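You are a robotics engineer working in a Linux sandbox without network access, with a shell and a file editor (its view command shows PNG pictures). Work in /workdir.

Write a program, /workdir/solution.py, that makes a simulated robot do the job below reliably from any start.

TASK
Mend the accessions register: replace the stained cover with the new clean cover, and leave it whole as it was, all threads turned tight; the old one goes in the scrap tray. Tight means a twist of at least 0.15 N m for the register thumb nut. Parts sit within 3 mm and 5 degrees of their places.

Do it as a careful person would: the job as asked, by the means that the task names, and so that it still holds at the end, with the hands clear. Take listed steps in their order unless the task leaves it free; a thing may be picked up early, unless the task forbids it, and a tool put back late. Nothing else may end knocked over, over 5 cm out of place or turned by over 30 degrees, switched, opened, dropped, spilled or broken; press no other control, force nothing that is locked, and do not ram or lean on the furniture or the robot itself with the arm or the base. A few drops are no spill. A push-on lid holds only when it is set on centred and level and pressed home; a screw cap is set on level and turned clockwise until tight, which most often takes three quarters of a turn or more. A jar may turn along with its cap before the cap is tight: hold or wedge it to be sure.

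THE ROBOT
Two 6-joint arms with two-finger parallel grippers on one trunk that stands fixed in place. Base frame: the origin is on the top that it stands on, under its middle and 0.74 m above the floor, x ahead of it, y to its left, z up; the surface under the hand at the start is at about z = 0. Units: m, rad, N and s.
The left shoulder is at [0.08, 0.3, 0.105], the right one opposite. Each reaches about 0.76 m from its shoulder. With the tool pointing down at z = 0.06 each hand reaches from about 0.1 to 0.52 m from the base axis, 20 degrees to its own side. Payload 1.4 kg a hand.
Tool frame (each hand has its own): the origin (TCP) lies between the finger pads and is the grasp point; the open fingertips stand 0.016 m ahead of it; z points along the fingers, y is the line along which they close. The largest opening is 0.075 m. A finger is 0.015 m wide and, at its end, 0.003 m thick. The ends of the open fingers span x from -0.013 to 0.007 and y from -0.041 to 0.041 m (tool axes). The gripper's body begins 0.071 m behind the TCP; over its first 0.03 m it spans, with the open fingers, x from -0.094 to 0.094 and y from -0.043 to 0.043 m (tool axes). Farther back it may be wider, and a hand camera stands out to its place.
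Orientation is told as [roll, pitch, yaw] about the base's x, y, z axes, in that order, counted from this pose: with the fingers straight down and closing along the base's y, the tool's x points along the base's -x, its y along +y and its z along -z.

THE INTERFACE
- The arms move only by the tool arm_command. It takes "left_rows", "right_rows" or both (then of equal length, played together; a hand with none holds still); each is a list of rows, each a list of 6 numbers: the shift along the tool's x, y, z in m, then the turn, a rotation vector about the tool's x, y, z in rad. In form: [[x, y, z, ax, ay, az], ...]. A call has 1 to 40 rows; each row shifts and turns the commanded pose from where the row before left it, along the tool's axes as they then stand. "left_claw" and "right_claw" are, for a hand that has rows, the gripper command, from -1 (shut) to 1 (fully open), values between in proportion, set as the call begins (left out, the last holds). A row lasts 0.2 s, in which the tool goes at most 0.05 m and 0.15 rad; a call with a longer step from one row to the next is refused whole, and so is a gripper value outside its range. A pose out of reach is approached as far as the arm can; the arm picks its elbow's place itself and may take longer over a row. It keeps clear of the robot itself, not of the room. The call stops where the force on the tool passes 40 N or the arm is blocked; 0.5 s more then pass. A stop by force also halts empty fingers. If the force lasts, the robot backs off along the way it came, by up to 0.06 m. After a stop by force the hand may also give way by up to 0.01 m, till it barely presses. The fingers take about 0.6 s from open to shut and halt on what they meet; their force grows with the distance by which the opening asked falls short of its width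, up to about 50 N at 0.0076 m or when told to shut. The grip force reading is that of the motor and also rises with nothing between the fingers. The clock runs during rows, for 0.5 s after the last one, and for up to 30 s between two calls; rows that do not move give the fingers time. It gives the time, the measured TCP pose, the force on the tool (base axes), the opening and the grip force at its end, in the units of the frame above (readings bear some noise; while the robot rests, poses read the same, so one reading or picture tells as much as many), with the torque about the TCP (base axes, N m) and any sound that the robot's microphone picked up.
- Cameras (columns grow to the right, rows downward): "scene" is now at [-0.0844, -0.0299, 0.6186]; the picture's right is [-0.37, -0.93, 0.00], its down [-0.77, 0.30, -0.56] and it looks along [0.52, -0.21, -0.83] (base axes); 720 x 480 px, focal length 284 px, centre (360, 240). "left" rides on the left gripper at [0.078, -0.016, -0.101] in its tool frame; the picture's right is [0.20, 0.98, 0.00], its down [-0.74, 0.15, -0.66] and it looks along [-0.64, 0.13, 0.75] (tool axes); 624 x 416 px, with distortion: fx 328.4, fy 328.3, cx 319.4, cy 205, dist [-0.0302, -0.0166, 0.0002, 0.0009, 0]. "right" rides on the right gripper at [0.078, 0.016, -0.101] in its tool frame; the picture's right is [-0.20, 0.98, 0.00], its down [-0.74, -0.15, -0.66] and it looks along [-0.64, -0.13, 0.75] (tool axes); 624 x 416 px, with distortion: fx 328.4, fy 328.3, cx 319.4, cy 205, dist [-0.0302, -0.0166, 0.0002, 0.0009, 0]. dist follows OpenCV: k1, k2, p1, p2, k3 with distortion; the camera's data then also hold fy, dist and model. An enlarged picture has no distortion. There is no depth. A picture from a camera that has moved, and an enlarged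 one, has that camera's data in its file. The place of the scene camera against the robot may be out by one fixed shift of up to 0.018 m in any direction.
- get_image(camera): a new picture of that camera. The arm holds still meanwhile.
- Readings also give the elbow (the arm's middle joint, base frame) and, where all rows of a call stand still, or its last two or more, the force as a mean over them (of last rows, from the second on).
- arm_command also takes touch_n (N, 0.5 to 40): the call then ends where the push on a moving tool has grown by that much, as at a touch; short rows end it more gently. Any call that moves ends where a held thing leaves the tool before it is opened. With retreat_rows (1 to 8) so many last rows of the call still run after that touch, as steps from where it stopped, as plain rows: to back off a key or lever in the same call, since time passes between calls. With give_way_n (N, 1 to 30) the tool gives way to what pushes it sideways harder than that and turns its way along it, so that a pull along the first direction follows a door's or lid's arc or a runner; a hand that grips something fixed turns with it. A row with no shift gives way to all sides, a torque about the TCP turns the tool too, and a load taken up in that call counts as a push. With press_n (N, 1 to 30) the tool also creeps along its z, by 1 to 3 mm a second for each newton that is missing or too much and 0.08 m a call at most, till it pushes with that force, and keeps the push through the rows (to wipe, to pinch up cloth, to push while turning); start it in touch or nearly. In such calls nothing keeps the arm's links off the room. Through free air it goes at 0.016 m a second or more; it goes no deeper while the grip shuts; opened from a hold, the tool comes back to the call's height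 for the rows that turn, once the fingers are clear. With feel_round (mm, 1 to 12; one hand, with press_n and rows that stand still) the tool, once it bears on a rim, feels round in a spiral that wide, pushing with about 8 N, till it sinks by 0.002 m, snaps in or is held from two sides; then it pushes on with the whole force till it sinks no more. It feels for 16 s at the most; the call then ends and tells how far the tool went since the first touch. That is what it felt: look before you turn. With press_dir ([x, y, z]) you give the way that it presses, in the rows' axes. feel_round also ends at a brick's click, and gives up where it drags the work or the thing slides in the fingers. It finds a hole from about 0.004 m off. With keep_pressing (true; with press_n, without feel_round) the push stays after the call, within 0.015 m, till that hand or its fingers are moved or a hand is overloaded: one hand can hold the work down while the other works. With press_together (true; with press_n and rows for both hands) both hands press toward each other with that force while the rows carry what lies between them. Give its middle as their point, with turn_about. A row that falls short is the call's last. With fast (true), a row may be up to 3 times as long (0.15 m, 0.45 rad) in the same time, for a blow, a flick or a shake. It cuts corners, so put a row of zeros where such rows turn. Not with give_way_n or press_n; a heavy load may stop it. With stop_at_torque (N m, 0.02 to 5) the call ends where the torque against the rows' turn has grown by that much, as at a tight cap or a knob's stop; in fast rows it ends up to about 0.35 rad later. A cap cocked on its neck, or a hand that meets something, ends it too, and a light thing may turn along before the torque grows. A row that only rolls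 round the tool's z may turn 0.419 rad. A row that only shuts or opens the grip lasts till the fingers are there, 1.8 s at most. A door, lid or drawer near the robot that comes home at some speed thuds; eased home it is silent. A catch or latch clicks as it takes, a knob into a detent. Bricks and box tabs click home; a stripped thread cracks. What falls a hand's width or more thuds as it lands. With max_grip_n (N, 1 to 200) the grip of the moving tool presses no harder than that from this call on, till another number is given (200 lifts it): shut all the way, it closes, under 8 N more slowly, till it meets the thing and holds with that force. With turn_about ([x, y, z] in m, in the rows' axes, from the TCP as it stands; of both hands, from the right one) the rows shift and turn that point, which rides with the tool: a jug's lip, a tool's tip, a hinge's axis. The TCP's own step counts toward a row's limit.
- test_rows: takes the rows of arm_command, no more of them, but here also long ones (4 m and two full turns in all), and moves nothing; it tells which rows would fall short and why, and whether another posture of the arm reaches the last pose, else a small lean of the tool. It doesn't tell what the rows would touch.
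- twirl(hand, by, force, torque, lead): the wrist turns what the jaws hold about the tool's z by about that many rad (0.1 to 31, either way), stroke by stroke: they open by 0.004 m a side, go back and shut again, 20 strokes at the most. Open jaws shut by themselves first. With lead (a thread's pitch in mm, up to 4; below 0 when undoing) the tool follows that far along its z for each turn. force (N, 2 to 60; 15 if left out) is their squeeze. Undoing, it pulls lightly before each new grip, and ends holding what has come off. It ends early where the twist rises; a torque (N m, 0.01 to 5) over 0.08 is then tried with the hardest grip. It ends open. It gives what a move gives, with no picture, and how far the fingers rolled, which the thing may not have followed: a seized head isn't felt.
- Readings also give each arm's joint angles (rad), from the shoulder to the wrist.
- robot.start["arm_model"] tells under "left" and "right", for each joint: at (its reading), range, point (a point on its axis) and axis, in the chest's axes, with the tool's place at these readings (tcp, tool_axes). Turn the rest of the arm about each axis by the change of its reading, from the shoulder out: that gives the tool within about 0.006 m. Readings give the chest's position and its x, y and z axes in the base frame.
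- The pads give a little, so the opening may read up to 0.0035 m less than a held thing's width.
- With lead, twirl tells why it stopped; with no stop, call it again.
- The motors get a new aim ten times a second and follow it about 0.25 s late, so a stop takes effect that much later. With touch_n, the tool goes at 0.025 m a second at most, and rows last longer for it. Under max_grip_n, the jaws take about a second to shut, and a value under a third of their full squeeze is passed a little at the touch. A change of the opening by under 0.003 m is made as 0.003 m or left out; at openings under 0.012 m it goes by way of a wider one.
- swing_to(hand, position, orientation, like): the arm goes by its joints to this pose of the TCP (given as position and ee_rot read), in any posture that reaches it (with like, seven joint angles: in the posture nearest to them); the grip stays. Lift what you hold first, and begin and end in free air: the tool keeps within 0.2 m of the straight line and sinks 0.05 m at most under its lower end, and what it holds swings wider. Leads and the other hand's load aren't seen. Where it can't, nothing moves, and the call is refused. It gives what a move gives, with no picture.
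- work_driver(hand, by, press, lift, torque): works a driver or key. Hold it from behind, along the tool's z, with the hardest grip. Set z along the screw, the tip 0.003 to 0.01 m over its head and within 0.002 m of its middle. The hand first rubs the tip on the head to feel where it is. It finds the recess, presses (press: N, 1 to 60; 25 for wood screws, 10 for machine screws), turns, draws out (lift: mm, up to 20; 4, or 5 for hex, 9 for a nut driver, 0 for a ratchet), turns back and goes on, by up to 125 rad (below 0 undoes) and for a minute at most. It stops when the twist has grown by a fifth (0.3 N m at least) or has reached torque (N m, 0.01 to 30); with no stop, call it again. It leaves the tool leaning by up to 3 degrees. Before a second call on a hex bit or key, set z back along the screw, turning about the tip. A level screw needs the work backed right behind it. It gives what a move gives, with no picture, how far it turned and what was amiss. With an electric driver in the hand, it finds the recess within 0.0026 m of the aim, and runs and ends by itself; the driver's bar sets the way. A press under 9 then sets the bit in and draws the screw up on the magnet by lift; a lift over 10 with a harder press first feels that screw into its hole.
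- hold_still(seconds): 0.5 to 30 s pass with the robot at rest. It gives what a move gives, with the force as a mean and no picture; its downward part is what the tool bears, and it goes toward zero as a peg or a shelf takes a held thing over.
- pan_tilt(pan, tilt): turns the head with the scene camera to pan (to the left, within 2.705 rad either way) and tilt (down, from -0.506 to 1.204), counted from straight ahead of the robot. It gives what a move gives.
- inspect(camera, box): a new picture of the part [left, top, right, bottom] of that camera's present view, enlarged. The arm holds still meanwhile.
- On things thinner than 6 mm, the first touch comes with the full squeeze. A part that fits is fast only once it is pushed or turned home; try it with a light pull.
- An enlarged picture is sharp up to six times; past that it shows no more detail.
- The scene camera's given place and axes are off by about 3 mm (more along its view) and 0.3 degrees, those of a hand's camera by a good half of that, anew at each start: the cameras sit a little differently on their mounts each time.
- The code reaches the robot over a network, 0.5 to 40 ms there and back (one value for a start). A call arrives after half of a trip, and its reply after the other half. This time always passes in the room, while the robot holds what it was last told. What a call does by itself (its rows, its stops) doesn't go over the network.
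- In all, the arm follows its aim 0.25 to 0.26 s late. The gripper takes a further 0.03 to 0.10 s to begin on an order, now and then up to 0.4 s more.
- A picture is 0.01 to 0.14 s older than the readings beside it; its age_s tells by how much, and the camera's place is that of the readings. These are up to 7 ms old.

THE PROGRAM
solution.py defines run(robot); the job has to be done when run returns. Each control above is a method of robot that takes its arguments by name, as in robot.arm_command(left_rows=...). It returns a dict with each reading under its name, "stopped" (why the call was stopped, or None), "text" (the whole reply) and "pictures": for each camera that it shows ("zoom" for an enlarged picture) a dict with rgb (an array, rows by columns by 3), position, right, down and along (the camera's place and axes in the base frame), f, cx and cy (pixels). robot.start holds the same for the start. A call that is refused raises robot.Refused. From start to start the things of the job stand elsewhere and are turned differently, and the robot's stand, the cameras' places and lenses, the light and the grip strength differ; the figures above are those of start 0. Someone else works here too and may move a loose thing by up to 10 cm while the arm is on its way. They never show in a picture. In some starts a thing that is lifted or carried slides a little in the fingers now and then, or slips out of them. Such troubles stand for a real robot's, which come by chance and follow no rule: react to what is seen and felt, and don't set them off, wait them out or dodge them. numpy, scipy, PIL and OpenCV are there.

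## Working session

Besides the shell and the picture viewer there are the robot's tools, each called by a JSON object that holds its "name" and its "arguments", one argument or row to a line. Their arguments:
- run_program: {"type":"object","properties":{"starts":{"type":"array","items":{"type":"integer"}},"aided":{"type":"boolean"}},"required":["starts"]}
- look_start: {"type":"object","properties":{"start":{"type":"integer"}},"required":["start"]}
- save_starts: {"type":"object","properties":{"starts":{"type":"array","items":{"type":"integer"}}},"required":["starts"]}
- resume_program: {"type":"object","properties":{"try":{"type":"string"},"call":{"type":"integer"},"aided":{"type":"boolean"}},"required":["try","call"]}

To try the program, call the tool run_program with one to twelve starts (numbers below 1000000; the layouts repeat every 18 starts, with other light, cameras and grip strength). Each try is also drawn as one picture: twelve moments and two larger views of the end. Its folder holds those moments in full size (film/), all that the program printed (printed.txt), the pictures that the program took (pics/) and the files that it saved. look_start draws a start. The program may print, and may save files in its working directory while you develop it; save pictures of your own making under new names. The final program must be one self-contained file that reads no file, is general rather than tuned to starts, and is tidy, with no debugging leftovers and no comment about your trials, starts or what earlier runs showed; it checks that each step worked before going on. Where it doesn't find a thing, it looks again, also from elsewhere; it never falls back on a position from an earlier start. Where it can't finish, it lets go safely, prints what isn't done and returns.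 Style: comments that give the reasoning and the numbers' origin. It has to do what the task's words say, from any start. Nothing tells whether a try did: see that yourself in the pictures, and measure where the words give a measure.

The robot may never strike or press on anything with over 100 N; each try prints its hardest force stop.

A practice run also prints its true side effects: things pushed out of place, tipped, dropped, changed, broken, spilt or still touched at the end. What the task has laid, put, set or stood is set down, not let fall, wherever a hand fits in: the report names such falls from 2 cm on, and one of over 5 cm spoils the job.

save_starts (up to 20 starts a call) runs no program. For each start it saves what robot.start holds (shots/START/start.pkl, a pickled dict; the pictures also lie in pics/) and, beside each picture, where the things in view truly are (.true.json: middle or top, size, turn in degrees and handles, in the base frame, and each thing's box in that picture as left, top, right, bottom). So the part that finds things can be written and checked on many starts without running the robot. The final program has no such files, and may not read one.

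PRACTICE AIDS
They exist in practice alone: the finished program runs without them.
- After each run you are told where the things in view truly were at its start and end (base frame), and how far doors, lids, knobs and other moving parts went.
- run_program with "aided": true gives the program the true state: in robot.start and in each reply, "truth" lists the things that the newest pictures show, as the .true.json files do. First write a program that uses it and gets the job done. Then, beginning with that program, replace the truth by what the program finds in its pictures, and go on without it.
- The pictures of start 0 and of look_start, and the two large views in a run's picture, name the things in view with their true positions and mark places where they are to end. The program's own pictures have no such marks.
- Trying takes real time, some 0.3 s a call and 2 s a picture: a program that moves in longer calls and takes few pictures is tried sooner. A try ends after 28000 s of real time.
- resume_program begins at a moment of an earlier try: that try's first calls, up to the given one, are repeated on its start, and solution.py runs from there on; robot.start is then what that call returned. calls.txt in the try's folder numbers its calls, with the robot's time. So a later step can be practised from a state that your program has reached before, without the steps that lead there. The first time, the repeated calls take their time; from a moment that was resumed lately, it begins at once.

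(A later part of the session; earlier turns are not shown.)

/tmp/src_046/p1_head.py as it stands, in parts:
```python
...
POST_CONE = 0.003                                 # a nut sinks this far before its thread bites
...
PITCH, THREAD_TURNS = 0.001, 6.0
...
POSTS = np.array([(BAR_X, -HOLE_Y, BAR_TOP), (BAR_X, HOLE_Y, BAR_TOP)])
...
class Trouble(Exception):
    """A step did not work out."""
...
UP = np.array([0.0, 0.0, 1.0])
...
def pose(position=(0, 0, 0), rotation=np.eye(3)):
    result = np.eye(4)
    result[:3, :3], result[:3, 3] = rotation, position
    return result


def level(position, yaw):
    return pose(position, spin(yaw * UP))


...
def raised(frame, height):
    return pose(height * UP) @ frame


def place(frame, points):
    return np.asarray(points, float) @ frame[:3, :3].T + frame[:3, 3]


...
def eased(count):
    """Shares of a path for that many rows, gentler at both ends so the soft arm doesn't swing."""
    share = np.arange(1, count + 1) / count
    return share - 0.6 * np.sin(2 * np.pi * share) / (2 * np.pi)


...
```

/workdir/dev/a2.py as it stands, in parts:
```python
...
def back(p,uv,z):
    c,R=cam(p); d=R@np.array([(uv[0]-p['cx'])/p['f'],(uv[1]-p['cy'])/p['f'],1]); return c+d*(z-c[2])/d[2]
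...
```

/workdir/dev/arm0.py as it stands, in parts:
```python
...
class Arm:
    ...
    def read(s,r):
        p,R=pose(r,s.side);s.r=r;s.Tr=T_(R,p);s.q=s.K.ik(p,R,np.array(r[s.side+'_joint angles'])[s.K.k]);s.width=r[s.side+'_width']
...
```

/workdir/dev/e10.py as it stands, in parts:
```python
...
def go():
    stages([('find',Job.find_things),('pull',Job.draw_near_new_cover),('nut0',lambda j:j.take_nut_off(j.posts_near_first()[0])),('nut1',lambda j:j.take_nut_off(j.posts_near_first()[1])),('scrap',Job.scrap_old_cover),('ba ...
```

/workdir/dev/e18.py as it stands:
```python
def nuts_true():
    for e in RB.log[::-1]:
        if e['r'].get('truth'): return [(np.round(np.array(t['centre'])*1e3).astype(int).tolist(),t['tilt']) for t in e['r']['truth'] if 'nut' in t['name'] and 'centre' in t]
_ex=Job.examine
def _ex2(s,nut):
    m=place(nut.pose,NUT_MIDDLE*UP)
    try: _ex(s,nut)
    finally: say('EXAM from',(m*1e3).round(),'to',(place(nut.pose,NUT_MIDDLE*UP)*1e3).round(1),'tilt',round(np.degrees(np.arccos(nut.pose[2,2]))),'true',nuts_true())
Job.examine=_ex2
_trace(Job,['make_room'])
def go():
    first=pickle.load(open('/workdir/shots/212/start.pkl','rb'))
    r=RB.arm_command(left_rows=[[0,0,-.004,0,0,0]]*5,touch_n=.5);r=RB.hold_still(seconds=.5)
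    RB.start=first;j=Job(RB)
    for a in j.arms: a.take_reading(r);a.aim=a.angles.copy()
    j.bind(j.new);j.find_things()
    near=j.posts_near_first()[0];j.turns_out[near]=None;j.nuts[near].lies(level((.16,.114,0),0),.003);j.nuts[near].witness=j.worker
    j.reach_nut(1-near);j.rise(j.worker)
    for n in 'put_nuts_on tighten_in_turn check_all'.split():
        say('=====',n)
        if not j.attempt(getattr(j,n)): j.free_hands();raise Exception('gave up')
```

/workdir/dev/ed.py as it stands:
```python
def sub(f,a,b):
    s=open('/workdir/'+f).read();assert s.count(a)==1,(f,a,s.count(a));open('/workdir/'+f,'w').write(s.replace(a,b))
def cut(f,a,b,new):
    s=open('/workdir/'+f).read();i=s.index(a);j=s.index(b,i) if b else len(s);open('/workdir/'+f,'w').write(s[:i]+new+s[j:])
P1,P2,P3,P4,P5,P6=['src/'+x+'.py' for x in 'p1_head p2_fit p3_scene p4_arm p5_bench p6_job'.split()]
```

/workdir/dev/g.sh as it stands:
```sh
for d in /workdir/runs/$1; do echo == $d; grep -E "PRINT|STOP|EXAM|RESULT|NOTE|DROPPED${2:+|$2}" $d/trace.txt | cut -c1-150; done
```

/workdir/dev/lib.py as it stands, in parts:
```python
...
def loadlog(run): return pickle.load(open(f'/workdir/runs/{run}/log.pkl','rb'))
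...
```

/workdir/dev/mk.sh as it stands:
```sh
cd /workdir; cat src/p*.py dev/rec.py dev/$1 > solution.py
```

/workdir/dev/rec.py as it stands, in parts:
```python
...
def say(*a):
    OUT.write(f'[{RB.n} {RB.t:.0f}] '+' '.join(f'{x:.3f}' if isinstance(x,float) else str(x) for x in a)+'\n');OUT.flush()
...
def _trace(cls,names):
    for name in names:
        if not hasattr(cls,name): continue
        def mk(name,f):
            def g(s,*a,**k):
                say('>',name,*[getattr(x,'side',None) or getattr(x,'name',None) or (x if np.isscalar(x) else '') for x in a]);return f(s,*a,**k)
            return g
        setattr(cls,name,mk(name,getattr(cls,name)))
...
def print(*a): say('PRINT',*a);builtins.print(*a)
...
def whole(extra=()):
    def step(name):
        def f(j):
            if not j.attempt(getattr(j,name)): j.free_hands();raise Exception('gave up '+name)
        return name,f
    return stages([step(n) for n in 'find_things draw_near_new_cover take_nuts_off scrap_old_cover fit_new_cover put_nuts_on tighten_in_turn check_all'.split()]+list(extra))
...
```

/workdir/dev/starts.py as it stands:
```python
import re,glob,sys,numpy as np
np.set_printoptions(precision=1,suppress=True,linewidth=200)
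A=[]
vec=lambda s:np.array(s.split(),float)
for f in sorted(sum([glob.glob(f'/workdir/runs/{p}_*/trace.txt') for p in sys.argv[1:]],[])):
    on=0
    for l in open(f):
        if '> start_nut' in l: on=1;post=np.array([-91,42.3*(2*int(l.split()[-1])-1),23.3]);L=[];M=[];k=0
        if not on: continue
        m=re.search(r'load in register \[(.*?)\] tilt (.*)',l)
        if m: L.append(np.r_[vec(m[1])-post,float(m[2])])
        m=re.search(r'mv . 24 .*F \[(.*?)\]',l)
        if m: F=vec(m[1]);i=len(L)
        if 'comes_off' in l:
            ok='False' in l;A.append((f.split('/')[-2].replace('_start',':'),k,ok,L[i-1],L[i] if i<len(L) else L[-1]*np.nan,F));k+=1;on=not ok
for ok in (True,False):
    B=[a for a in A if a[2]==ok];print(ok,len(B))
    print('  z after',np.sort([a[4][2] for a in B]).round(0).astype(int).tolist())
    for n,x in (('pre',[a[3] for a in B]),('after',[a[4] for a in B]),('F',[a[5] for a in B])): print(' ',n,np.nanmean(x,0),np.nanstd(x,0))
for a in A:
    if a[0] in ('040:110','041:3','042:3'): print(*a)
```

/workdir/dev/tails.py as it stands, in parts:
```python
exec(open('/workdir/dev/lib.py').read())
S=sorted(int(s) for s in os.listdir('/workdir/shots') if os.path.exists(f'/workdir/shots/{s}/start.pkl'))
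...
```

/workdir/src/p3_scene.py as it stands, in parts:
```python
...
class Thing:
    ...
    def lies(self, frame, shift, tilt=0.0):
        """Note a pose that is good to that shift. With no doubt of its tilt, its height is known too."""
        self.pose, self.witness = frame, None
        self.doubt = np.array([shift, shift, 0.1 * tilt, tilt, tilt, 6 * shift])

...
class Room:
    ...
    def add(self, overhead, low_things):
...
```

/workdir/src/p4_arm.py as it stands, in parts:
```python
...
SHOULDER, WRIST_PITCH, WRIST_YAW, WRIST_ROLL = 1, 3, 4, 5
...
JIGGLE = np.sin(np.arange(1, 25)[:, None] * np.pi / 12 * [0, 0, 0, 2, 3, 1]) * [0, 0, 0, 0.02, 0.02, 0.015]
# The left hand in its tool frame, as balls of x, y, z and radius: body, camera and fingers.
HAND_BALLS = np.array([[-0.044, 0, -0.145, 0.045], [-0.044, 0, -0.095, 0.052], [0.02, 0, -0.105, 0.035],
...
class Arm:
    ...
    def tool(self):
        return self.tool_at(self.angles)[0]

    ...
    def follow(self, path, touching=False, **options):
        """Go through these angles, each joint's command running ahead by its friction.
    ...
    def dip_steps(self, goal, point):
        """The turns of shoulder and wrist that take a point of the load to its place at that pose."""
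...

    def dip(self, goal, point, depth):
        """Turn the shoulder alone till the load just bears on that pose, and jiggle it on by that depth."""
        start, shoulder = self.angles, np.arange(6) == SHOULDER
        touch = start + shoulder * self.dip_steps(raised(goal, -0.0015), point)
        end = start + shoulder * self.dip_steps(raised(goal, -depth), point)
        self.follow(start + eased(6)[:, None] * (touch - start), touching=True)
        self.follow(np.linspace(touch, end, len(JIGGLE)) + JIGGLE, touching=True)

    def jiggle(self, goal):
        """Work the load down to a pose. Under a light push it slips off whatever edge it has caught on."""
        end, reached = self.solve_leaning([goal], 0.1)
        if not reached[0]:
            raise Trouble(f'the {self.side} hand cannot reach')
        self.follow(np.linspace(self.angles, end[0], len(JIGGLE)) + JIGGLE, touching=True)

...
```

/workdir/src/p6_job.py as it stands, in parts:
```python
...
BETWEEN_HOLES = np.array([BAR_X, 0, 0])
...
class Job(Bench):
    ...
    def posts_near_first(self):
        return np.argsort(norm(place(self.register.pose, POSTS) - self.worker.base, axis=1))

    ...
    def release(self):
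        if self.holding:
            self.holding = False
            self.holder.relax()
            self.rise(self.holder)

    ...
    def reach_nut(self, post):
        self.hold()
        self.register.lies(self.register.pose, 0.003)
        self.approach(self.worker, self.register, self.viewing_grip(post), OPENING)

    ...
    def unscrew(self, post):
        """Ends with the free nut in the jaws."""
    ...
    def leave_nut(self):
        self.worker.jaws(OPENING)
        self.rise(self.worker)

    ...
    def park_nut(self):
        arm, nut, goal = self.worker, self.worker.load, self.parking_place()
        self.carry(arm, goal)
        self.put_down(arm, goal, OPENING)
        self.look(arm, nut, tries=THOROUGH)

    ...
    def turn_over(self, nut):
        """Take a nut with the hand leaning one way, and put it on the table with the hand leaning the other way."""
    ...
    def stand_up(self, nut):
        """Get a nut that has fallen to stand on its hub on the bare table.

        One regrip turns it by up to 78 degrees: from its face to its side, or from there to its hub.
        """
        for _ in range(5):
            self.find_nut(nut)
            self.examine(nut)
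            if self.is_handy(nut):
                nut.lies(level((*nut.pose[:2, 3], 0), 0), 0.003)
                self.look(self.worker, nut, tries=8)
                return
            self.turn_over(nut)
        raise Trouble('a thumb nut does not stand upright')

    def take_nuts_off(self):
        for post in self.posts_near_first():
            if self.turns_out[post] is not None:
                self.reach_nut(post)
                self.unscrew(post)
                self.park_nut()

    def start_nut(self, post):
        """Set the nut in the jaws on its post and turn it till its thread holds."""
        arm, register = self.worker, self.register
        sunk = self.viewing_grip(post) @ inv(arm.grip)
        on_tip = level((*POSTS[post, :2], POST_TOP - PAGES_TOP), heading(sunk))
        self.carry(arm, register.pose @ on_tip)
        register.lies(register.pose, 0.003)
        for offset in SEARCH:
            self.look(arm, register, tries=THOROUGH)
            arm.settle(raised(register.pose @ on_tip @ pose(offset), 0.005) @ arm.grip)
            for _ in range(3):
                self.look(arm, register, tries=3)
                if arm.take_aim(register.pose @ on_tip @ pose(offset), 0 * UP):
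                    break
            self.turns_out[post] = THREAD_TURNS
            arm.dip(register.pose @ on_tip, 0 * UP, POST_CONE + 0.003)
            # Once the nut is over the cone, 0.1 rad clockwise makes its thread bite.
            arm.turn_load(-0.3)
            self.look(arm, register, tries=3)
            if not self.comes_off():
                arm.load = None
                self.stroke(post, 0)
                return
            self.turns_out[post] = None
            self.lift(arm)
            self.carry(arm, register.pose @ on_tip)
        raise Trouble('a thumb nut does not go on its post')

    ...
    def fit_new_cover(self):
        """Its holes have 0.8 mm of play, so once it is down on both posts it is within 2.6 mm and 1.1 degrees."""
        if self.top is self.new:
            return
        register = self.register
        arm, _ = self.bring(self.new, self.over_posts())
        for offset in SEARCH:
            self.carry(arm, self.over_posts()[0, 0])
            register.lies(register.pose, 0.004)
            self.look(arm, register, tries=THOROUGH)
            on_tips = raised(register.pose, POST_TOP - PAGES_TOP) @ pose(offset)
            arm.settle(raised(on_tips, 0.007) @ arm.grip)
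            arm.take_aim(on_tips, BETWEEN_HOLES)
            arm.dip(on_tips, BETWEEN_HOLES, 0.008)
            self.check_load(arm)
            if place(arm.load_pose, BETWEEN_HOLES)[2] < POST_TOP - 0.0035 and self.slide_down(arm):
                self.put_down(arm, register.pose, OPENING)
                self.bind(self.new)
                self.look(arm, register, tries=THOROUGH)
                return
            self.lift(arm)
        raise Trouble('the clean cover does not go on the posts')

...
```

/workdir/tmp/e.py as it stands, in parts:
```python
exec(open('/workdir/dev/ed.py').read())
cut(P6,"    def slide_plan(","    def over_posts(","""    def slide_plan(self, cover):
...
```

{"name": "run_program", "arguments": {
  "starts": [220,209,110,3],
  "aided": true
}}

```text
start 220: the program ran to its end; ended at 754 s after 507 calls; force stops 0; side effects: register old is still touched; register nut0 is still touched; picture: runs/061_start220/film.png
truly, at the start (base frame, m): accessions register middle [0.262, 0.052, 0.023], turned -84.0 degrees; clean cover middle [0.272, 0.339, 0.007], turned -108.0 degrees; register thumb nut middle [0.21, 0.138, 0.042], turned -84.0 degrees; register thumb nut middle [0.294, 0.147, 0.042], turned -84.0 degrees; stained cover middle [0.262, 0.052, 0.029], turned -84.0 degrees; scrap tray top [0.34, -0.28, 0.004], turned -90.0 degrees; scrap tray middle [0.34, -0.28, 0.012], turned -90.0 degrees; register leaflet middle [0.571, 0.113, 0.133], turned -89.0 degrees
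truly, at the end (base frame, m): accessions register middle [0.259, 0.053, 0.023], turned -83.0 degrees; clean cover middle [0.272, 0.339, 0.007], turned -108.0 degrees; register thumb nut middle [0.208, 0.137, 0.064], turned 180.0 degrees; register thumb nut middle [0.29, 0.148, 0.042], turned -83.0 degrees; stained cover middle [0.259, 0.053, 0.029], turned -83.0 degrees; scrap tray top [0.34, -0.28, 0.004], turned -90.0 degrees; scrap tray middle [0.34, -0.28, 0.012], turned -90.0 degrees; register leaflet middle [0.571, 0.113, 0.133], turned -89.0 degrees
{'A': '---++-', 'B': '-+++++', 'C': '++++++', 'D': '----++', 'E': '-+++--'}

start 209: the program ran to its end; ended at 852 s after 569 calls; force stops 0; side effects: register old is still touched; register nut1 is still touched; picture: runs/061_start209/film.png
truly, at the start (base frame, m): accessions register middle [0.302, 0.085, 0.023], turned -86.0 degrees; clean cover middle [0.256, 0.389, 0.007], turned -99.0 degrees; register thumb nut middle [0.253, 0.173, 0.042], turned -86.0 degrees; register thumb nut middle [0.336, 0.179, 0.042], turned -86.0 degrees; stained cover middle [0.302, 0.085, 0.029], turned -86.0 degrees; scrap tray top [0.34, -0.18, 0.004], turned -90.0 degrees; scrap tray middle [0.34, -0.18, 0.012], turned -90.0 degrees; register leaflet middle [0.59, 0.088, 0.133], turned -91.0 degrees
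truly, at the end (base frame, m): accessions register middle [0.299, 0.084, 0.023], turned -86.0 degrees; clean cover middle [0.256, 0.389, 0.007], turned -99.0 degrees; register thumb nut middle [0.25, 0.172, 0.042], turned -86.0 degrees; register thumb nut middle [0.336, 0.18, 0.067], turned -36.0 degrees; stained cover middle [0.298, 0.084, 0.029], turned -86.0 degrees; scrap tray top [0.34, -0.18, 0.004], turned -90.0 degrees; scrap tray middle [0.34, -0.18, 0.012], turned -90.0 degrees; register leaflet middle [0.59, 0.088, 0.133], turned -91.0 degrees
{'A': '++++++', 'B': '--+---', 'C': '+-++++', 'D': '+-++++', 'E': '+++---'}

start 110: the program ran to its end; ended at 1492 s after 760 calls; force stops 0; side effects: register old is still touched; register nut0 is still touched; picture: runs/061_start110/film.png
truly, at the start (base frame, m): accessions register middle [0.347, 0.01, 0.023], turned -85.0 degrees; clean cover middle [0.299, 0.289, 0.007], turned 69.0 degrees; register thumb nut middle [0.297, 0.097, 0.042], turned -85.0 degrees; register thumb nut middle [0.38, 0.105, 0.042], turned -85.0 degrees; stained cover middle [0.347, 0.01, 0.029], turned -85.0 degrees; scrap tray top [0.34, -0.28, 0.004], turned -90.0 degrees; scrap tray middle [0.34, -0.28, 0.012], turned -90.0 degrees; register leaflet middle [0.604, 0.128, 0.133], turned -91.0 degrees
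truly, at the end (base frame, m): accessions register middle [0.427, 0.021, 0.023], turned -76.0 degrees; clean cover middle [0.299, 0.289, 0.007], turned 69.0 degrees; register thumb nut middle [0.364, 0.1, 0.066], turned -20.0 degrees; register thumb nut middle [0.446, 0.12, 0.042], turned -76.0 degrees; stained cover middle [0.427, 0.021, 0.029], turned -76.0 degrees; scrap tray top [0.34, -0.28, 0.004], turned -90.0 degrees; scrap tray middle [0.34, -0.28, 0.012], turned -90.0 degrees; register leaflet middle [0.614, 0.129, 0.133], turned -89.0 degrees
Trouble: the register is not where it was
Trouble: a thumb nut cannot be made out
Trouble: a thumb nut cannot be made out
Trouble: the thumb nut has slipped or was stopped on its way
{'A': '+-++-+', 'B': '+--++', 'C': '++++++', 'D': '++++++', 'E': '++++++'}

start 3: the program ran to its end; ended at 833 s after 571 calls; force stops 0; side effects: register old is still touched; register nut0 is still touched; picture: runs/061_start3/film.png
truly, at the start (base frame, m): accessions register middle [0.353, 0.006, 0.023], turned -73.0 degrees; clean cover middle [0.283, 0.262, 0.007], turned 1.0 degrees; register thumb nut middle [0.287, 0.081, 0.042], turned -73.0 degrees; register thumb nut middle [0.367, 0.105, 0.042], turned -73.0 degrees; stained cover middle [0.353, 0.006, 0.029], turned -73.0 degrees; scrap tray top [0.34, -0.28, 0.004], turned -90.0 degrees; scrap tray middle [0.34, -0.28, 0.012], turned -90.0 degrees; register leaflet middle [0.587, 0.104, 0.133], turned -86.0 degrees
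truly, at the end (base frame, m): accessions register middle [0.352, 0.006, 0.023], turned -73.0 degrees; clean cover middle [0.283, 0.262, 0.007], turned 1.0 degrees; register thumb nut middle [0.285, 0.082, 0.063], turned 32.0 degrees; register thumb nut middle [0.366, 0.105, 0.042], turned -73.0 degrees; stained cover middle [0.352, 0.006, 0.029], turned -73.0 degrees; scrap tray top [0.34, -0.28, 0.004], turned -90.0 degrees; scrap tray middle [0.34, -0.28, 0.012], turned -90.0 degrees; register leaflet middle [0.587, 0.104, 0.133], turned -86.0 degrees
{'A': '-+-+--', 'B': '+-+--+', 'C': '+++-++', 'D': '++++++', 'E': '++++++'}
```

```bash
cd /workdir && bash dev/g.sh 061_start110 'stand_up|examine|turn_over|park_nut|> hold' | cut -c1-110; python - <<'EOF'
exec(open('/workdir/dev/lib.py').read())
L=loadlog('061_start110')['log'];last={}
for e in L:
    for t in e['r'].get('truth',[]):
        if t['name'] in('register leaflet','accessions register') and 'centre' in t:
            if t['name'] not in last or norm(np.subtract(last[t['name']][0],t['centre']))>.0025: print(e['n'],t['name'],t['centre'],t['yaw'],'last seen',last.get(t['name'],[0,0])[1]);last[t['name']]=[t['centre'],e['n']]
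            last[t['name']][1]=e['n']
EOF
for r in runs/04[0-9]_*/trace.txt runs/05[0-4]_*/trace.txt; do awk '/===== fit_new/{on=1;n=0} on&&/  aim /{n++} on&&/> slide_down/{printf "%d ",n;on=0}' $r; done
```

```text
== /workdir/runs/061_start110
[6 11] > hold
[66 173] > park_nut
[76 187] > hold
[326 514] PRINT Trouble: the register is not where it was
[328 519] > park_nut
[335 535] STOP stopped in row 6 (left hand): the force on the tool changed by as much as was asked; the comman
[347 554] > stand_up thumb nut
[349 559] > examine thumb nut
[355 571] > turn_over thumb nut
[373 618] > examine thumb nut
[391 712] PRINT Trouble: a thumb nut cannot be made out
[397 749] > stand_up thumb nut
[399 755] > examine thumb nut
[405 766] > turn_over thumb nut
[423 815] > examine thumb nut
[441 911] PRINT Trouble: a thumb nut cannot be made out
[446 947] > stand_up thumb nut
[448 952] > examine thumb nut
[454 965] > turn_over thumb nut
[464 994] STOP stopped in row 10 (left hand): the held thing left the tool; the commanded pose is now the meas
[465 995] PRINT Trouble: the thumb nut has slipped or was stopped on its way
[474 1006] > stand_up thumb nut
[476 1011] > examine thumb nut
[482 1023] > turn_over thumb nut
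[500 1077] > examine thumb nut
[506 1089] > turn_over thumb nut
[525 1148] > examine thumb nut
[532 1160] > hold
[760 1492] PRINT {'A': '+-++-+', 'B': '+--++', 'C': '++++++', 'D': '++++++', 'E': '++++++'}
1 accessions register [0.347, 0.01, 0.023] -85.0 last seen 0
1 register leaflet [0.604, 0.128, 0.133] -91.0 last seen 0
322 accessions register [0.348, 0.012, 0.025] -85.0 last seen 321
323 accessions register [0.348, 0.011, 0.028] -85.0 last seen 322
328 accessions register [0.349, 0.011, 0.032] -86.0 last seen 327
330 accessions register [0.326, 0.035, 0.027] -80.0 last seen 329
332 accessions register [0.326, 0.036, 0.023] -80.0 last seen 331
362 accessions register [0.32, 0.041, 0.03] -80.0 last seen 361
363 accessions register [0.319, 0.043, 0.033] -80.0 last seen 362
365 accessions register [0.229, 0.027, 0.029] -93.0 last seen 364
366 accessions register [0.228, 0.027, 0.023] -92.0 last seen 365
412 accessions register [0.224, 0.033, 0.03] -92.0 last seen 411
413 accessions register [0.223, 0.034, 0.034] -92.0 last seen 412
415 accessions register [0.424, 0.027, 0.023] -76.0 last seen 414
415 register leaflet [0.613, 0.129, 0.133] -89.0 last seen 414
521 accessions register [0.428, 0.022, 0.023] -76.0 last seen 520
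5 2 2 1 1 2 1 2 1 1 2 1 1 1 2 1 1 1 1 2 1 1 1 1 1 1 1 1 1 
```

```bash
cd /workdir && python - <<'EOF'
exec(open('/workdir/dev/ed.py').read())
sub(P4,'''# The left hand in its tool frame, as balls''','''# Another that tries the likeliest places first: it winds outward by 0.9 mm a turn, then comes straight back.
SPIRAL = (np.sin(np.arange(1, 38)[:, None] * 0.68 + [0, 0, 0, np.pi / 2, 0, 0]) * [0, 0, 0, 0.018, 0.018, 0]
          * np.interp(np.arange(1, 38), (0, 33, 37), (0, 1, 0))[:, None])
# The left hand in its tool frame, as balls''')
cut(P4,'    def dip(self, goal, point, depth):','    def jiggle(self, goal):','''    def dip(self, goal, point, depths, figure):
        """Turn the shoulder alone to one depth below that pose, and on to the other while the wrist draws a figure."""
        start, shoulder = self.angles, np.arange(6) == SHOULDER
        touch, end = (start + shoulder * self.dip_steps(raised(goal, -depth), point) for depth in depths)
        self.follow(start + eased(6)[:, None] * (touch - start), touching=True)
        self.follow(np.linspace(touch, end, len(figure)) + figure, touching=True)

''')
sub(P6,"arm.dip(register.pose @ on_tip, 0 * UP, POST_CONE + 0.003)","arm.dip(register.pose @ on_tip, 0 * UP, (POST_CONE + 0.001, POST_CONE + 0.003), SPIRAL)")
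sub(P6,"arm.dip(on_tips, BETWEEN_HOLES, 0.008)","arm.dip(on_tips, BETWEEN_HOLES, (0.0015, 0.008), JIGGLE)")
sub(P6,'''            self.turn_over(nut)
        raise Trouble('a thumb nut does not stand upright')

    def take_nuts_off(self):
        for post in self.posts_near_first():
            if self.turns_out[post] is not None:
                self.reach_nut(post)
                self.unscrew(post)
                self.park_nut()
''','''            # Beside a post, an upright nut is 15 mm from its axis. On it, its thread may have bitten.
            apart = norm((place(self.register.pose, POSTS) - nut.pose[:3, 3])[:, :2], axis=1)
            post = apart.argmin()
            if apart[post] < 0.01 and nut.pose[2, 2] > 0.95 and self.turns_out[post] is None:
                if self.nuts[post] is not nut:
                    self.nuts.reverse()
                self.turns_out[post] = THREAD_TURNS
                self.take_nut_off(post)
                self.release()
                return
            self.turn_over(nut)
        raise Trouble('a thumb nut does not stand upright')

    def take_nut_off(self, post):
        self.reach_nut(post)
        self.unscrew(post)
        self.park_nut()

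    def take_nuts_off(self):
        for post in self.posts_near_first():
            if self.turns_out[post] is not None:
                self.take_nut_off(post)
''')
EOF
grep -n -A9 "def dip(" src/p4_arm.py; grep -c "def jiggle" src/p4_arm.py
cat > dev/e20.py <<'EOF'
# whole job; the first nut is left on its post (thread bitten) while believed loose, once when taking off and once when putting on
exec(open('/workdir/dev/e18.py').read().split('def go')[0])
_trace(Job,['take_nut_off'])
DONE=set();_pn=Job.park_nut;_sn=Job.start_nut
def strand(s,post):
    st=s.stroke;s.stroke=lambda *a,**k:None
    try: _sn(s,post)
    finally: del s.stroke
    s.leave_nut();s.turns_out[post]=None;s.nuts[post].lies(level(s.worker.tool[:3,3]*[1,1,.5],0),.003);say('DROPPED on post');raise Trouble('stranded')
def _pn2(s):
    if 'off' in DONE: return _pn(s)
    DONE.add('off');strand(s,s.nuts.index(s.worker.load))
def _sn2(s,post):
    if 'on' in DONE: return _sn(s,post)
    DONE.add('on');strand(s,post)
Job.park_nut=_pn2;Job.start_nut=_sn2
def go(): whole()
EOF
bash dev/mk.sh e20.py; awk 'length>120{print FILENAME": "FNR}' src/*.py
```

```text
321:    def dip(self, goal, point, depths, figure):
322-        """Turn the shoulder alone to one depth below that pose, and on to the other while the wrist draws a figure."""
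323-        start, shoulder = self.angles, np.arange(6) == SHOULDER
324-        touch, end = (start + shoulder * self.dip_steps(raised(goal, -depth), point) for depth in depths)
325-        self.follow(start + eased(6)[:, None] * (touch - start), touching=True)
326-        self.follow(np.linspace(touch, end, len(figure)) + figure, touching=True)
327-
328-    def jiggle(self, goal):
329-        """Work the load down to a pose. Under a light push it slips off whatever edge it has caught on."""
330-        end, reached = self.solve_leaning([goal], 0.1)
1
```

{"name": "run_program", "arguments": {
  "starts": [224,225,20],
  "aided": true
}}

```text
start 224: the program ran to its end; ended at 1433 s after 655 calls; force stops 0; side effects: none; picture: runs/062_start224/film.png
truly, at the start (base frame, m): accessions register middle [0.234, 0.094, 0.023], turned -87.0 degrees; clean cover middle [0.346, 0.4, 0.007], turned 23.0 degrees; register thumb nut middle [0.188, 0.183, 0.042], turned -87.0 degrees; register thumb nut middle [0.272, 0.187, 0.042], turned -87.0 degrees; stained cover middle [0.234, 0.094, 0.029], turned -87.0 degrees; scrap tray top [0.29, -0.23, 0.004], turned -90.0 degrees; scrap tray middle [0.29, -0.23, 0.012], turned -90.0 degrees; register leaflet middle [0.53, 0.015, 0.133], turned -95.0 degrees
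truly, at the end (base frame, m): accessions register middle [0.242, 0.095, 0.023], turned -93.0 degrees; clean cover middle [0.241, 0.095, 0.029], turned -94.0 degrees; register thumb nut middle [0.205, 0.188, 0.042], turned -144.0 degrees; register thumb nut middle [0.289, 0.184, 0.042], turned 52.0 degrees; stained cover middle [0.285, -0.235, 0.011], turned -90.0 degrees; scrap tray top [0.29, -0.23, 0.004], turned -90.0 degrees; scrap tray middle [0.29, -0.23, 0.012], turned -90.0 degrees; register leaflet middle [0.53, 0.015, 0.133], turned -95.0 degrees
Trouble: stranded
Trouble: stranded

start 225: the program ran to its end; ended at 1821 s after 822 calls; force stops 0; side effects: none; picture: runs/062_start225/film.png
truly, at the start (base frame, m): accessions register middle [0.341, 0.112, 0.023], turned -93.0 degrees; clean cover middle [0.246, 0.377, 0.007], turned 71.0 degrees; register thumb nut middle [0.303, 0.204, 0.042], turned -93.0 degrees; register thumb nut middle [0.387, 0.201, 0.042], turned -93.0 degrees; stained cover middle [0.341, 0.112, 0.029], turned -93.0 degrees; scrap tray top [0.34, -0.23, 0.004], turned -90.0 degrees; scrap tray middle [0.34, -0.23, 0.012], turned -90.0 degrees; register leaflet middle [0.579, 0.176, 0.133], turned -94.0 degrees
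truly, at the end (base frame, m): accessions register middle [0.34, 0.105, 0.023], turned -95.0 degrees; clean cover middle [0.339, 0.105, 0.029], turned -96.0 degrees; register thumb nut middle [0.306, 0.2, 0.042], turned 180.0 degrees; register thumb nut middle [0.389, 0.192, 0.042], turned -136.0 degrees; stained cover middle [0.337, -0.237, 0.011], turned -90.0 degrees; scrap tray top [0.34, -0.23, 0.004], turned -90.0 degrees; scrap tray middle [0.34, -0.23, 0.012], turned -90.0 degrees; register leaflet middle [0.579, 0.176, 0.133], turned -94.0 degrees
Trouble: stranded
Trouble: the clean cover has slipped
Trouble: stranded
Trouble: the thumb nut has slipped
Trouble: the thumb nut has slipped

start 20: the program ran to its end; ended at 1403 s after 650 calls; force stops 0; side effects: none; picture: runs/062_start20/film.png
truly, at the start (base frame, m): accessions register middle [0.347, 0.01, 0.023], turned -85.0 degrees; clean cover middle [0.299, 0.289, 0.007], turned 69.0 degrees; register thumb nut middle [0.297, 0.097, 0.042], turned -85.0 degrees; register thumb nut middle [0.38, 0.105, 0.042], turned -85.0 degrees; stained cover middle [0.347, 0.01, 0.029], turned -85.0 degrees; scrap tray top [0.34, -0.28, 0.004], turned -90.0 degrees; scrap tray middle [0.34, -0.28, 0.012], turned -90.0 degrees; register leaflet middle [0.604, 0.128, 0.133], turned -91.0 degrees
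truly, at the end (base frame, m): accessions register middle [0.354, 0.014, 0.023], turned -88.0 degrees; clean cover middle [0.355, 0.014, 0.029], turned -88.0 degrees; register thumb nut middle [0.308, 0.103, 0.042], turned 33.0 degrees; register thumb nut middle [0.392, 0.106, 0.042], turned -97.0 degrees; stained cover middle [0.338, -0.284, 0.011], turned -89.0 degrees; scrap tray top [0.34, -0.28, 0.004], turned -90.0 degrees; scrap tray middle [0.34, -0.28, 0.012], turned -90.0 degrees; register leaflet middle [0.604, 0.128, 0.133], turned -91.0 degrees
Trouble: stranded
Trouble: stranded
```

```bash
cd /workdir; for s in 224 225 20; do grep -E "PRINT|EXAM|turn_over" runs/062_start$s/trace.txt | cut -c1-125; echo; done; python dev/starts.py 062 | grep -E "^(True|False)"; cat dev/e11.py
```

```text
[109 230] PRINT Trouble: stranded
[125 262] EXAM from [185. 189.  50.] to [186.  186.6  48.9] tilt 1 true [([195, 187, 48], 0), ([279, 188, 42], 0)]
[376 838] PRINT Trouble: stranded
[392 871] EXAM from [272. 189.  50.] to [270.  186.3  50.9] tilt 1 true [([313, 257, 7], 0), ([281, 187, 48], 0)]

[88 211] PRINT Trouble: stranded
[104 241] EXAM from [310. 211.  50.] to [308.  208.9  50. ] tilt 0 true [([304, 204, 48], 0), ([388, 200, 42], 0)]
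[263 605] PRINT Trouble: the clean cover has slipped
[333 754] EXAM from [417. 264.   8.] to [414.8 263.9   9.5] tilt 1 true [([409, 257, 7], 0), ([375, 314, 7], 0)]
[394 876] PRINT Trouble: stranded
[410 910] EXAM from [395. 206.  50.] to [392.5 203.7  51.2] tilt 0 true [([409, 257, 7], 0), ([388, 198, 48], 0)]
[438 989] PRINT Trouble: the thumb nut has slipped
[459 1029] EXAM from [395. 206.  50.] to [392.2 205.5  50.7] tilt 0 true [([409, 257, 7], 0), ([388, 197, 48], 0)]
[598 1351] PRINT Trouble: the thumb nut has slipped
[620 1390] EXAM from [311. 209.  50.] to [310.2 206.6  50. ] tilt 0 true [([305, 202, 48], 0), ([389, 195, 42], 0)]

[151 295] PRINT Trouble: stranded
[167 327] EXAM from [295. 110.  50.] to [296.8 105.9  49.6] tilt 1 true [([298, 99, 48], 0), ([382, 106, 42], 0)]
[396 848] PRINT Trouble: stranded
[412 881] EXAM from [385. 117.  50.] to [383.5 113.3  52.4] tilt 2 true [([216, 110, 7], 0), ([387, 106, 48], 0)]

def go(): whole()Traceback (most recent call last):
  File "/workdir/dev/starts.py", line 15, in <module>
    ok='False' in l;A.append((f.split('/')[-2].replace('_start',':'),k,ok,L[i-1],L[i] if i<len(L) else L[-1]*np.nan,F));k+=1;on=not ok
                                                                            ^
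NameError: name 'i' is not defined. Did you mean: 'id'?
```

```bash
cd /workdir && cat src/p*.py > keep/sol_063.py && bash dev/mk.sh e11.py && rm -f runs/0[0-3]*/log.pkl && df -h /workdir | tail -1
```

```text
/dev/vda        252G   15G   67G  18% /
```

{"name": "run_program", "arguments": {
  "starts": [227,228,229,230,231,232,233,234,235,236,237,238]
}}

```text
start 227: the program ran to its end; ended at 1129 s after 476 calls; force stops 0; side effects: none; picture: runs/063_start227/film.png
truly, at the start (base frame, m): accessions register middle [0.302, 0.085, 0.023], turned -86.0 degrees; clean cover middle [0.256, 0.389, 0.007], turned -99.0 degrees; register thumb nut middle [0.253, 0.173, 0.042], turned -86.0 degrees; register thumb nut middle [0.336, 0.179, 0.042], turned -86.0 degrees; stained cover middle [0.302, 0.085, 0.029], turned -86.0 degrees; scrap tray top [0.34, -0.18, 0.004], turned -90.0 degrees; scrap tray middle [0.34, -0.18, 0.012], turned -90.0 degrees; register leaflet middle [0.59, 0.088, 0.133], turned -91.0 degrees
truly, at the end (base frame, m): accessions register middle [0.298, 0.082, 0.023], turned -86.0 degrees; clean cover middle [0.297, 0.081, 0.029], turned -86.0 degrees; register thumb nut middle [0.249, 0.169, 0.042], turned 75.0 degrees; register thumb nut middle [0.333, 0.176, 0.042], turned -166.0 degrees; stained cover middle [0.336, -0.186, 0.011], turned -90.0 degrees; scrap tray top [0.34, -0.18, 0.004], turned -90.0 degrees; scrap tray middle [0.34, -0.18, 0.012], turned -90.0 degrees; register leaflet middle [0.59, 0.088, 0.133], turned -91.0 degrees

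start 228: the program ran to its end; ended at 959 s after 431 calls; force stops 0; side effects: none; picture: runs/063_start228/film.png
truly, at the start (base frame, m): accessions register middle [0.288, 0.004, 0.023], turned -56.0 degrees; clean cover middle [0.252, 0.327, 0.007], turned 45.0 degrees; register thumb nut middle [0.202, 0.056, 0.042], turned -56.0 degrees; register thumb nut middle [0.272, 0.103, 0.042], turned -56.0 degrees; stained cover middle [0.288, 0.004, 0.029], turned -56.0 degrees; scrap tray top [0.34, -0.28, 0.004], turned -90.0 degrees; scrap tray middle [0.34, -0.28, 0.012], turned -90.0 degrees; register leaflet middle [0.587, 0.169, 0.133], turned -87.0 degrees
truly, at the end (base frame, m): accessions register middle [0.291, 0.004, 0.023], turned -57.0 degrees; clean cover middle [0.292, 0.004, 0.029], turned -57.0 degrees; register thumb nut middle [0.206, 0.058, 0.042], turned 90.0 degrees; register thumb nut middle [0.277, 0.104, 0.042], turned -52.0 degrees; stained cover middle [0.335, -0.288, 0.011], turned -89.0 degrees; scrap tray top [0.34, -0.28, 0.004], turned -90.0 degrees; scrap tray middle [0.34, -0.28, 0.012], turned -90.0 degrees; register leaflet middle [0.587, 0.169, 0.133], turned -87.0 degrees

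start 229: the program ran to its end; ended at 1115 s after 505 calls; force stops 0; side effects: none; picture: runs/063_start229/film.png
truly, at the start (base frame, m): accessions register middle [0.374, 0.127, 0.023], turned -144.0 degrees; clean cover middle [0.52, 0.396, 0.007], turned -168.0 degrees; register thumb nut middle [0.423, 0.215, 0.042], turned -144.0 degrees; register thumb nut middle [0.472, 0.147, 0.042], turned -144.0 degrees; stained cover middle [0.374, 0.127, 0.029], turned -144.0 degrees; scrap tray top [0.184, -0.085, 0.004], turned -135.0 degrees; scrap tray middle [0.184, -0.085, 0.012], turned -135.0 degrees; register leaflet middle [0.632, -0.024, 0.133], turned -135.0 degrees
truly, at the end (base frame, m): accessions register middle [0.379, 0.126, 0.023], turned -146.0 degrees; clean cover middle [0.379, 0.127, 0.029], turned -146.0 degrees; register thumb nut middle [0.431, 0.212, 0.042], turned 110.0 degrees; register thumb nut middle [0.478, 0.142, 0.042], turned -137.0 degrees; stained cover middle [0.171, -0.089, 0.011], turned -136.0 degrees; scrap tray top [0.184, -0.085, 0.004], turned -135.0 degrees; scrap tray middle [0.184, -0.085, 0.012], turned -135.0 degrees

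start 230: the program ran to its end; ended at 1077 s after 477 calls; force stops 0; side effects: none; picture: runs/063_start230/film.png
truly, at the start (base frame, m): accessions register middle [0.294, 0.078, 0.023], turned -82.0 degrees; clean cover middle [0.27, 0.35, 0.007], turned 85.0 degrees; register thumb nut middle [0.24, 0.162, 0.042], turned -82.0 degrees; register thumb nut middle [0.323, 0.173, 0.042], turned -82.0 degrees; stained cover middle [0.294, 0.078, 0.029], turned -82.0 degrees; scrap tray top [0.29, -0.23, 0.004], turned -90.0 degrees; scrap tray middle [0.29, -0.23, 0.012], turned -90.0 degrees; register leaflet middle [0.554, 0.155, 0.133], turned -88.0 degrees
truly, at the end (base frame, m): accessions register middle [0.295, 0.076, 0.023], turned -85.0 degrees; clean cover middle [0.294, 0.076, 0.029], turned -86.0 degrees; register thumb nut middle [0.245, 0.163, 0.042], turned -13.0 degrees; register thumb nut middle [0.329, 0.17, 0.042], turned -119.0 degrees; stained cover middle [0.288, -0.238, 0.011], turned -91.0 degrees; scrap tray top [0.29, -0.23, 0.004], turned -90.0 degrees; scrap tray middle [0.29, -0.23, 0.012], turned -90.0 degrees; register leaflet middle [0.554, 0.155, 0.133], turned -88.0 degrees
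Trouble: the thumb nut is not where it was

start 231: the program ran to its end; ended at 1037 s after 474 calls; force stops 0; side effects: none; picture: runs/063_start231/film.png
truly, at the start (base frame, m): accessions register middle [0.322, 0.052, 0.023], turned -87.0 degrees; clean cover middle [0.436, 0.372, 0.007], turned -88.0 degrees; register thumb nut middle [0.275, 0.141, 0.042], turned -87.0 degrees; register thumb nut middle [0.359, 0.145, 0.042], turned -87.0 degrees; stained cover middle [0.322, 0.052, 0.029], turned -87.0 degrees; scrap tray top [0.34, -0.28, 0.004], turned -90.0 degrees; scrap tray middle [0.34, -0.28, 0.012], turned -90.0 degrees; register leaflet middle [0.584, 0.018, 0.133], turned -82.0 degrees
truly, at the end (base frame, m): accessions register middle [0.321, 0.052, 0.023], turned -88.0 degrees; clean cover middle [0.319, 0.051, 0.029], turned -89.0 degrees; register thumb nut middle [0.276, 0.141, 0.042], turned 59.0 degrees; register thumb nut middle [0.36, 0.144, 0.042], turned -147.0 degrees; stained cover middle [0.33, -0.287, 0.011], turned -89.0 degrees; scrap tray top [0.34, -0.28, 0.004], turned -90.0 degrees; scrap tray middle [0.34, -0.28, 0.012], turned -90.0 degrees
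Trouble: the thumb nut has slipped
Trouble: the clean cover is not where it was

start 232: the program ran to its end; ended at 1066 s after 480 calls; force stops 0; side effects: none; picture: runs/063_start232/film.png
truly, at the start (base frame, m): accessions register middle [0.367, 0.05, 0.023], turned -113.0 degrees; clean cover middle [0.301, 0.319, 0.007], turned -41.0 degrees; register thumb nut middle [0.364, 0.15, 0.042], turned -113.0 degrees; register thumb nut middle [0.442, 0.117, 0.042], turned -113.0 degrees; stained cover middle [0.367, 0.05, 0.029], turned -113.0 degrees; scrap tray top [0.34, -0.28, 0.004], turned -90.0 degrees; scrap tray middle [0.34, -0.28, 0.012], turned -90.0 degrees; register leaflet middle [0.604, 0.173, 0.133], turned -89.0 degrees
truly, at the end (base frame, m): accessions register middle [0.369, 0.049, 0.023], turned -115.0 degrees; clean cover middle [0.368, 0.05, 0.029], turned -115.0 degrees; register thumb nut middle [0.369, 0.149, 0.042], turned -168.0 degrees; register thumb nut middle [0.445, 0.114, 0.042], turned 134.0 degrees; stained cover middle [0.341, -0.274, 0.011], turned 90.0 degrees; scrap tray top [0.34, -0.28, 0.004], turned -90.0 degrees; scrap tray middle [0.34, -0.28, 0.012], turned -90.0 degrees; register leaflet middle [0.604, 0.173, 0.133], turned -89.0 degrees

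start 233: the program ran to its end; ended at 1029 s after 466 calls; force stops 0; side effects: none; picture: runs/063_start233/film.png
truly, at the start (base frame, m): accessions register middle [0.36, 0.19, 0.023], turned 172.0 degrees; clean cover middle [0.531, 0.451, 0.007], turned -113.0 degrees; register thumb nut middle [0.456, 0.219, 0.042], turned 172.0 degrees; register thumb nut middle [0.445, 0.136, 0.042], turned 172.0 degrees; stained cover middle [0.36, 0.19, 0.029], turned 172.0 degrees; scrap tray top [0.184, -0.085, 0.004], turned -135.0 degrees; scrap tray middle [0.184, -0.085, 0.012], turned -135.0 degrees; register leaflet middle [0.706, 0.079, 0.133], turned -129.0 degrees
truly, at the end (base frame, m): accessions register middle [0.362, 0.191, 0.023], turned 172.0 degrees; clean cover middle [0.362, 0.194, 0.029], turned 171.0 degrees; register thumb nut middle [0.458, 0.221, 0.042], turned 110.0 degrees; register thumb nut middle [0.446, 0.138, 0.042], turned -115.0 degrees; stained cover middle [0.173, -0.089, 0.011], turned -136.0 degrees; scrap tray top [0.184, -0.085, 0.004], turned -135.0 degrees; scrap tray middle [0.184, -0.085, 0.012], turned -135.0 degrees

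start 234: the program ran to its end; ended at 968 s after 459 calls; force stops 0; side effects: none; picture: runs/063_start234/film.png
truly, at the start (base frame, m): accessions register middle [0.253, -0.129, 0.023], turned -86.0 degrees; clean cover middle [0.222, 0.139, 0.007], turned 178.0 degrees; register thumb nut middle [0.205, -0.042, 0.042], turned -86.0 degrees; register thumb nut middle [0.288, -0.035, 0.042], turned -86.0 degrees; stained cover middle [0.253, -0.129, 0.029], turned -86.0 degrees; scrap tray top [0.34, -0.38, 0.004], turned -90.0 degrees; scrap tray middle [0.34, -0.38, 0.012], turned -90.0 degrees; register leaflet middle [0.536, 0.083, 0.133], turned -71.0 degrees
truly, at the end (base frame, m): accessions register middle [0.255, -0.126, 0.023], turned -87.0 degrees; clean cover middle [0.255, -0.125, 0.029], turned -87.0 degrees; register thumb nut middle [0.208, -0.038, 0.042], turned -118.0 degrees; register thumb nut middle [0.292, -0.033, 0.042], turned -152.0 degrees; stained cover middle [0.332, -0.383, 0.011], turned -90.0 degrees; scrap tray top [0.34, -0.38, 0.004], turned -90.0 degrees; scrap tray middle [0.34, -0.38, 0.012], turned -90.0 degrees; register leaflet middle [0.536, 0.083, 0.133], turned -71.0 degrees

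start 235: the program ran to its end; ended at 1147 s after 509 calls; force stops 0; side effects: none; picture: runs/063_start235/film.png
truly, at the start (base frame, m): accessions register middle [0.374, 0.017, 0.023], turned -98.0 degrees; clean cover middle [0.257, 0.302, 0.007], turned 144.0 degrees; register thumb nut middle [0.346, 0.113, 0.042], turned -98.0 degrees; register thumb nut middle [0.429, 0.101, 0.042], turned -98.0 degrees; stained cover middle [0.374, 0.017, 0.029], turned -98.0 degrees; scrap tray top [0.34, -0.28, 0.004], turned -90.0 degrees; scrap tray middle [0.34, -0.28, 0.012], turned -90.0 degrees; register leaflet middle [0.585, 0.136, 0.133], turned -89.0 degrees
truly, at the end (base frame, m): accessions register middle [0.379, 0.021, 0.023], turned -99.0 degrees; clean cover middle [0.379, 0.022, 0.029], turned -99.0 degrees; register thumb nut middle [0.352, 0.118, 0.042], turned -148.0 degrees; register thumb nut middle [0.435, 0.104, 0.042], turned 156.0 degrees; stained cover middle [0.332, -0.284, 0.011], turned -89.0 degrees; scrap tray top [0.34, -0.28, 0.004], turned -90.0 degrees; scrap tray middle [0.34, -0.28, 0.012], turned -90.0 degrees; register leaflet middle [0.585, 0.136, 0.133], turned -89.0 degrees

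start 236: the program ran to its end; ended at 1014 s after 479 calls; force stops 0; side effects: none; picture: runs/063_start236/film.png
truly, at the start (base frame, m): accessions register middle [0.347, 0.01, 0.023], turned -85.0 degrees; clean cover middle [0.299, 0.289, 0.007], turned 69.0 degrees; register thumb nut middle [0.297, 0.097, 0.042], turned -85.0 degrees; register thumb nut middle [0.38, 0.105, 0.042], turned -85.0 degrees; stained cover middle [0.347, 0.01, 0.029], turned -85.0 degrees; scrap tray top [0.34, -0.28, 0.004], turned -90.0 degrees; scrap tray middle [0.34, -0.28, 0.012], turned -90.0 degrees; register leaflet middle [0.604, 0.128, 0.133], turned -91.0 degrees
truly, at the end (base frame, m): accessions register middle [0.347, 0.012, 0.023], turned -85.0 degrees; clean cover middle [0.346, 0.013, 0.029], turned -85.0 degrees; register thumb nut middle [0.297, 0.099, 0.042], turned -102.0 degrees; register thumb nut middle [0.381, 0.106, 0.042], turned -168.0 degrees; stained cover middle [0.334, -0.285, 0.011], turned -90.0 degrees; scrap tray top [0.34, -0.28, 0.004], turned -90.0 degrees; scrap tray middle [0.34, -0.28, 0.012], turned -90.0 degrees; register leaflet middle [0.604, 0.128, 0.133], turned -91.0 degrees

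start 237: the program ran to its end; ended at 1018 s after 482 calls; force stops 0; side effects: none; picture: runs/063_start237/film.png
truly, at the start (base frame, m): accessions register middle [0.353, 0.006, 0.023], turned -73.0 degrees; clean cover middle [0.283, 0.262, 0.007], turned 1.0 degrees; register thumb nut middle [0.287, 0.081, 0.042], turned -73.0 degrees; register thumb nut middle [0.367, 0.105, 0.042], turned -73.0 degrees; stained cover middle [0.353, 0.006, 0.029], turned -73.0 degrees; scrap tray top [0.34, -0.28, 0.004], turned -90.0 degrees; scrap tray middle [0.34, -0.28, 0.012], turned -90.0 degrees; register leaflet middle [0.587, 0.104, 0.133], turned -86.0 degrees
truly, at the end (base frame, m): accessions register middle [0.356, 0.007, 0.023], turned -76.0 degrees; clean cover middle [0.356, 0.007, 0.029], turned -76.0 degrees; register thumb nut middle [0.293, 0.085, 0.042], turned -82.0 degrees; register thumb nut middle [0.374, 0.105, 0.042], turned -173.0 degrees; stained cover middle [0.338, -0.287, 0.011], turned -90.0 degrees; scrap tray top [0.34, -0.28, 0.004], turned -90.0 degrees; scrap tray middle [0.34, -0.28, 0.012], turned -90.0 degrees; register leaflet middle [0.587, 0.104, 0.133], turned -86.0 degrees

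start 238: the program ran to its end; ended at 1016 s after 457 calls; force stops 0; side effects: none; picture: runs/063_start238/film.png
truly, at the start (base frame, m): accessions register middle [0.262, 0.052, 0.023], turned -84.0 degrees; clean cover middle [0.272, 0.339, 0.007], turned -108.0 degrees; register thumb nut middle [0.21, 0.138, 0.042], turned -84.0 degrees; register thumb nut middle [0.294, 0.147, 0.042], turned -84.0 degrees; stained cover middle [0.262, 0.052, 0.029], turned -84.0 degrees; scrap tray top [0.34, -0.28, 0.004], turned -90.0 degrees; scrap tray middle [0.34, -0.28, 0.012], turned -90.0 degrees; register leaflet middle [0.571, 0.113, 0.133], turned -89.0 degrees
truly, at the end (base frame, m): accessions register middle [0.261, 0.054, 0.023], turned -83.0 degrees; clean cover middle [0.259, 0.054, 0.029], turned -84.0 degrees; register thumb nut middle [0.209, 0.14, 0.042], turned 89.0 degrees; register thumb nut middle [0.292, 0.15, 0.042], turned 9.0 degrees; stained cover middle [0.333, -0.269, 0.011], turned 91.0 degrees; scrap tray top [0.34, -0.28, 0.004], turned -90.0 degrees; scrap tray middle [0.34, -0.28, 0.012], turned -90.0 degrees; register leaflet middle [0.571, 0.113, 0.133], turned -89.0 degrees
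Trouble: the thumb nut is not where it was
```

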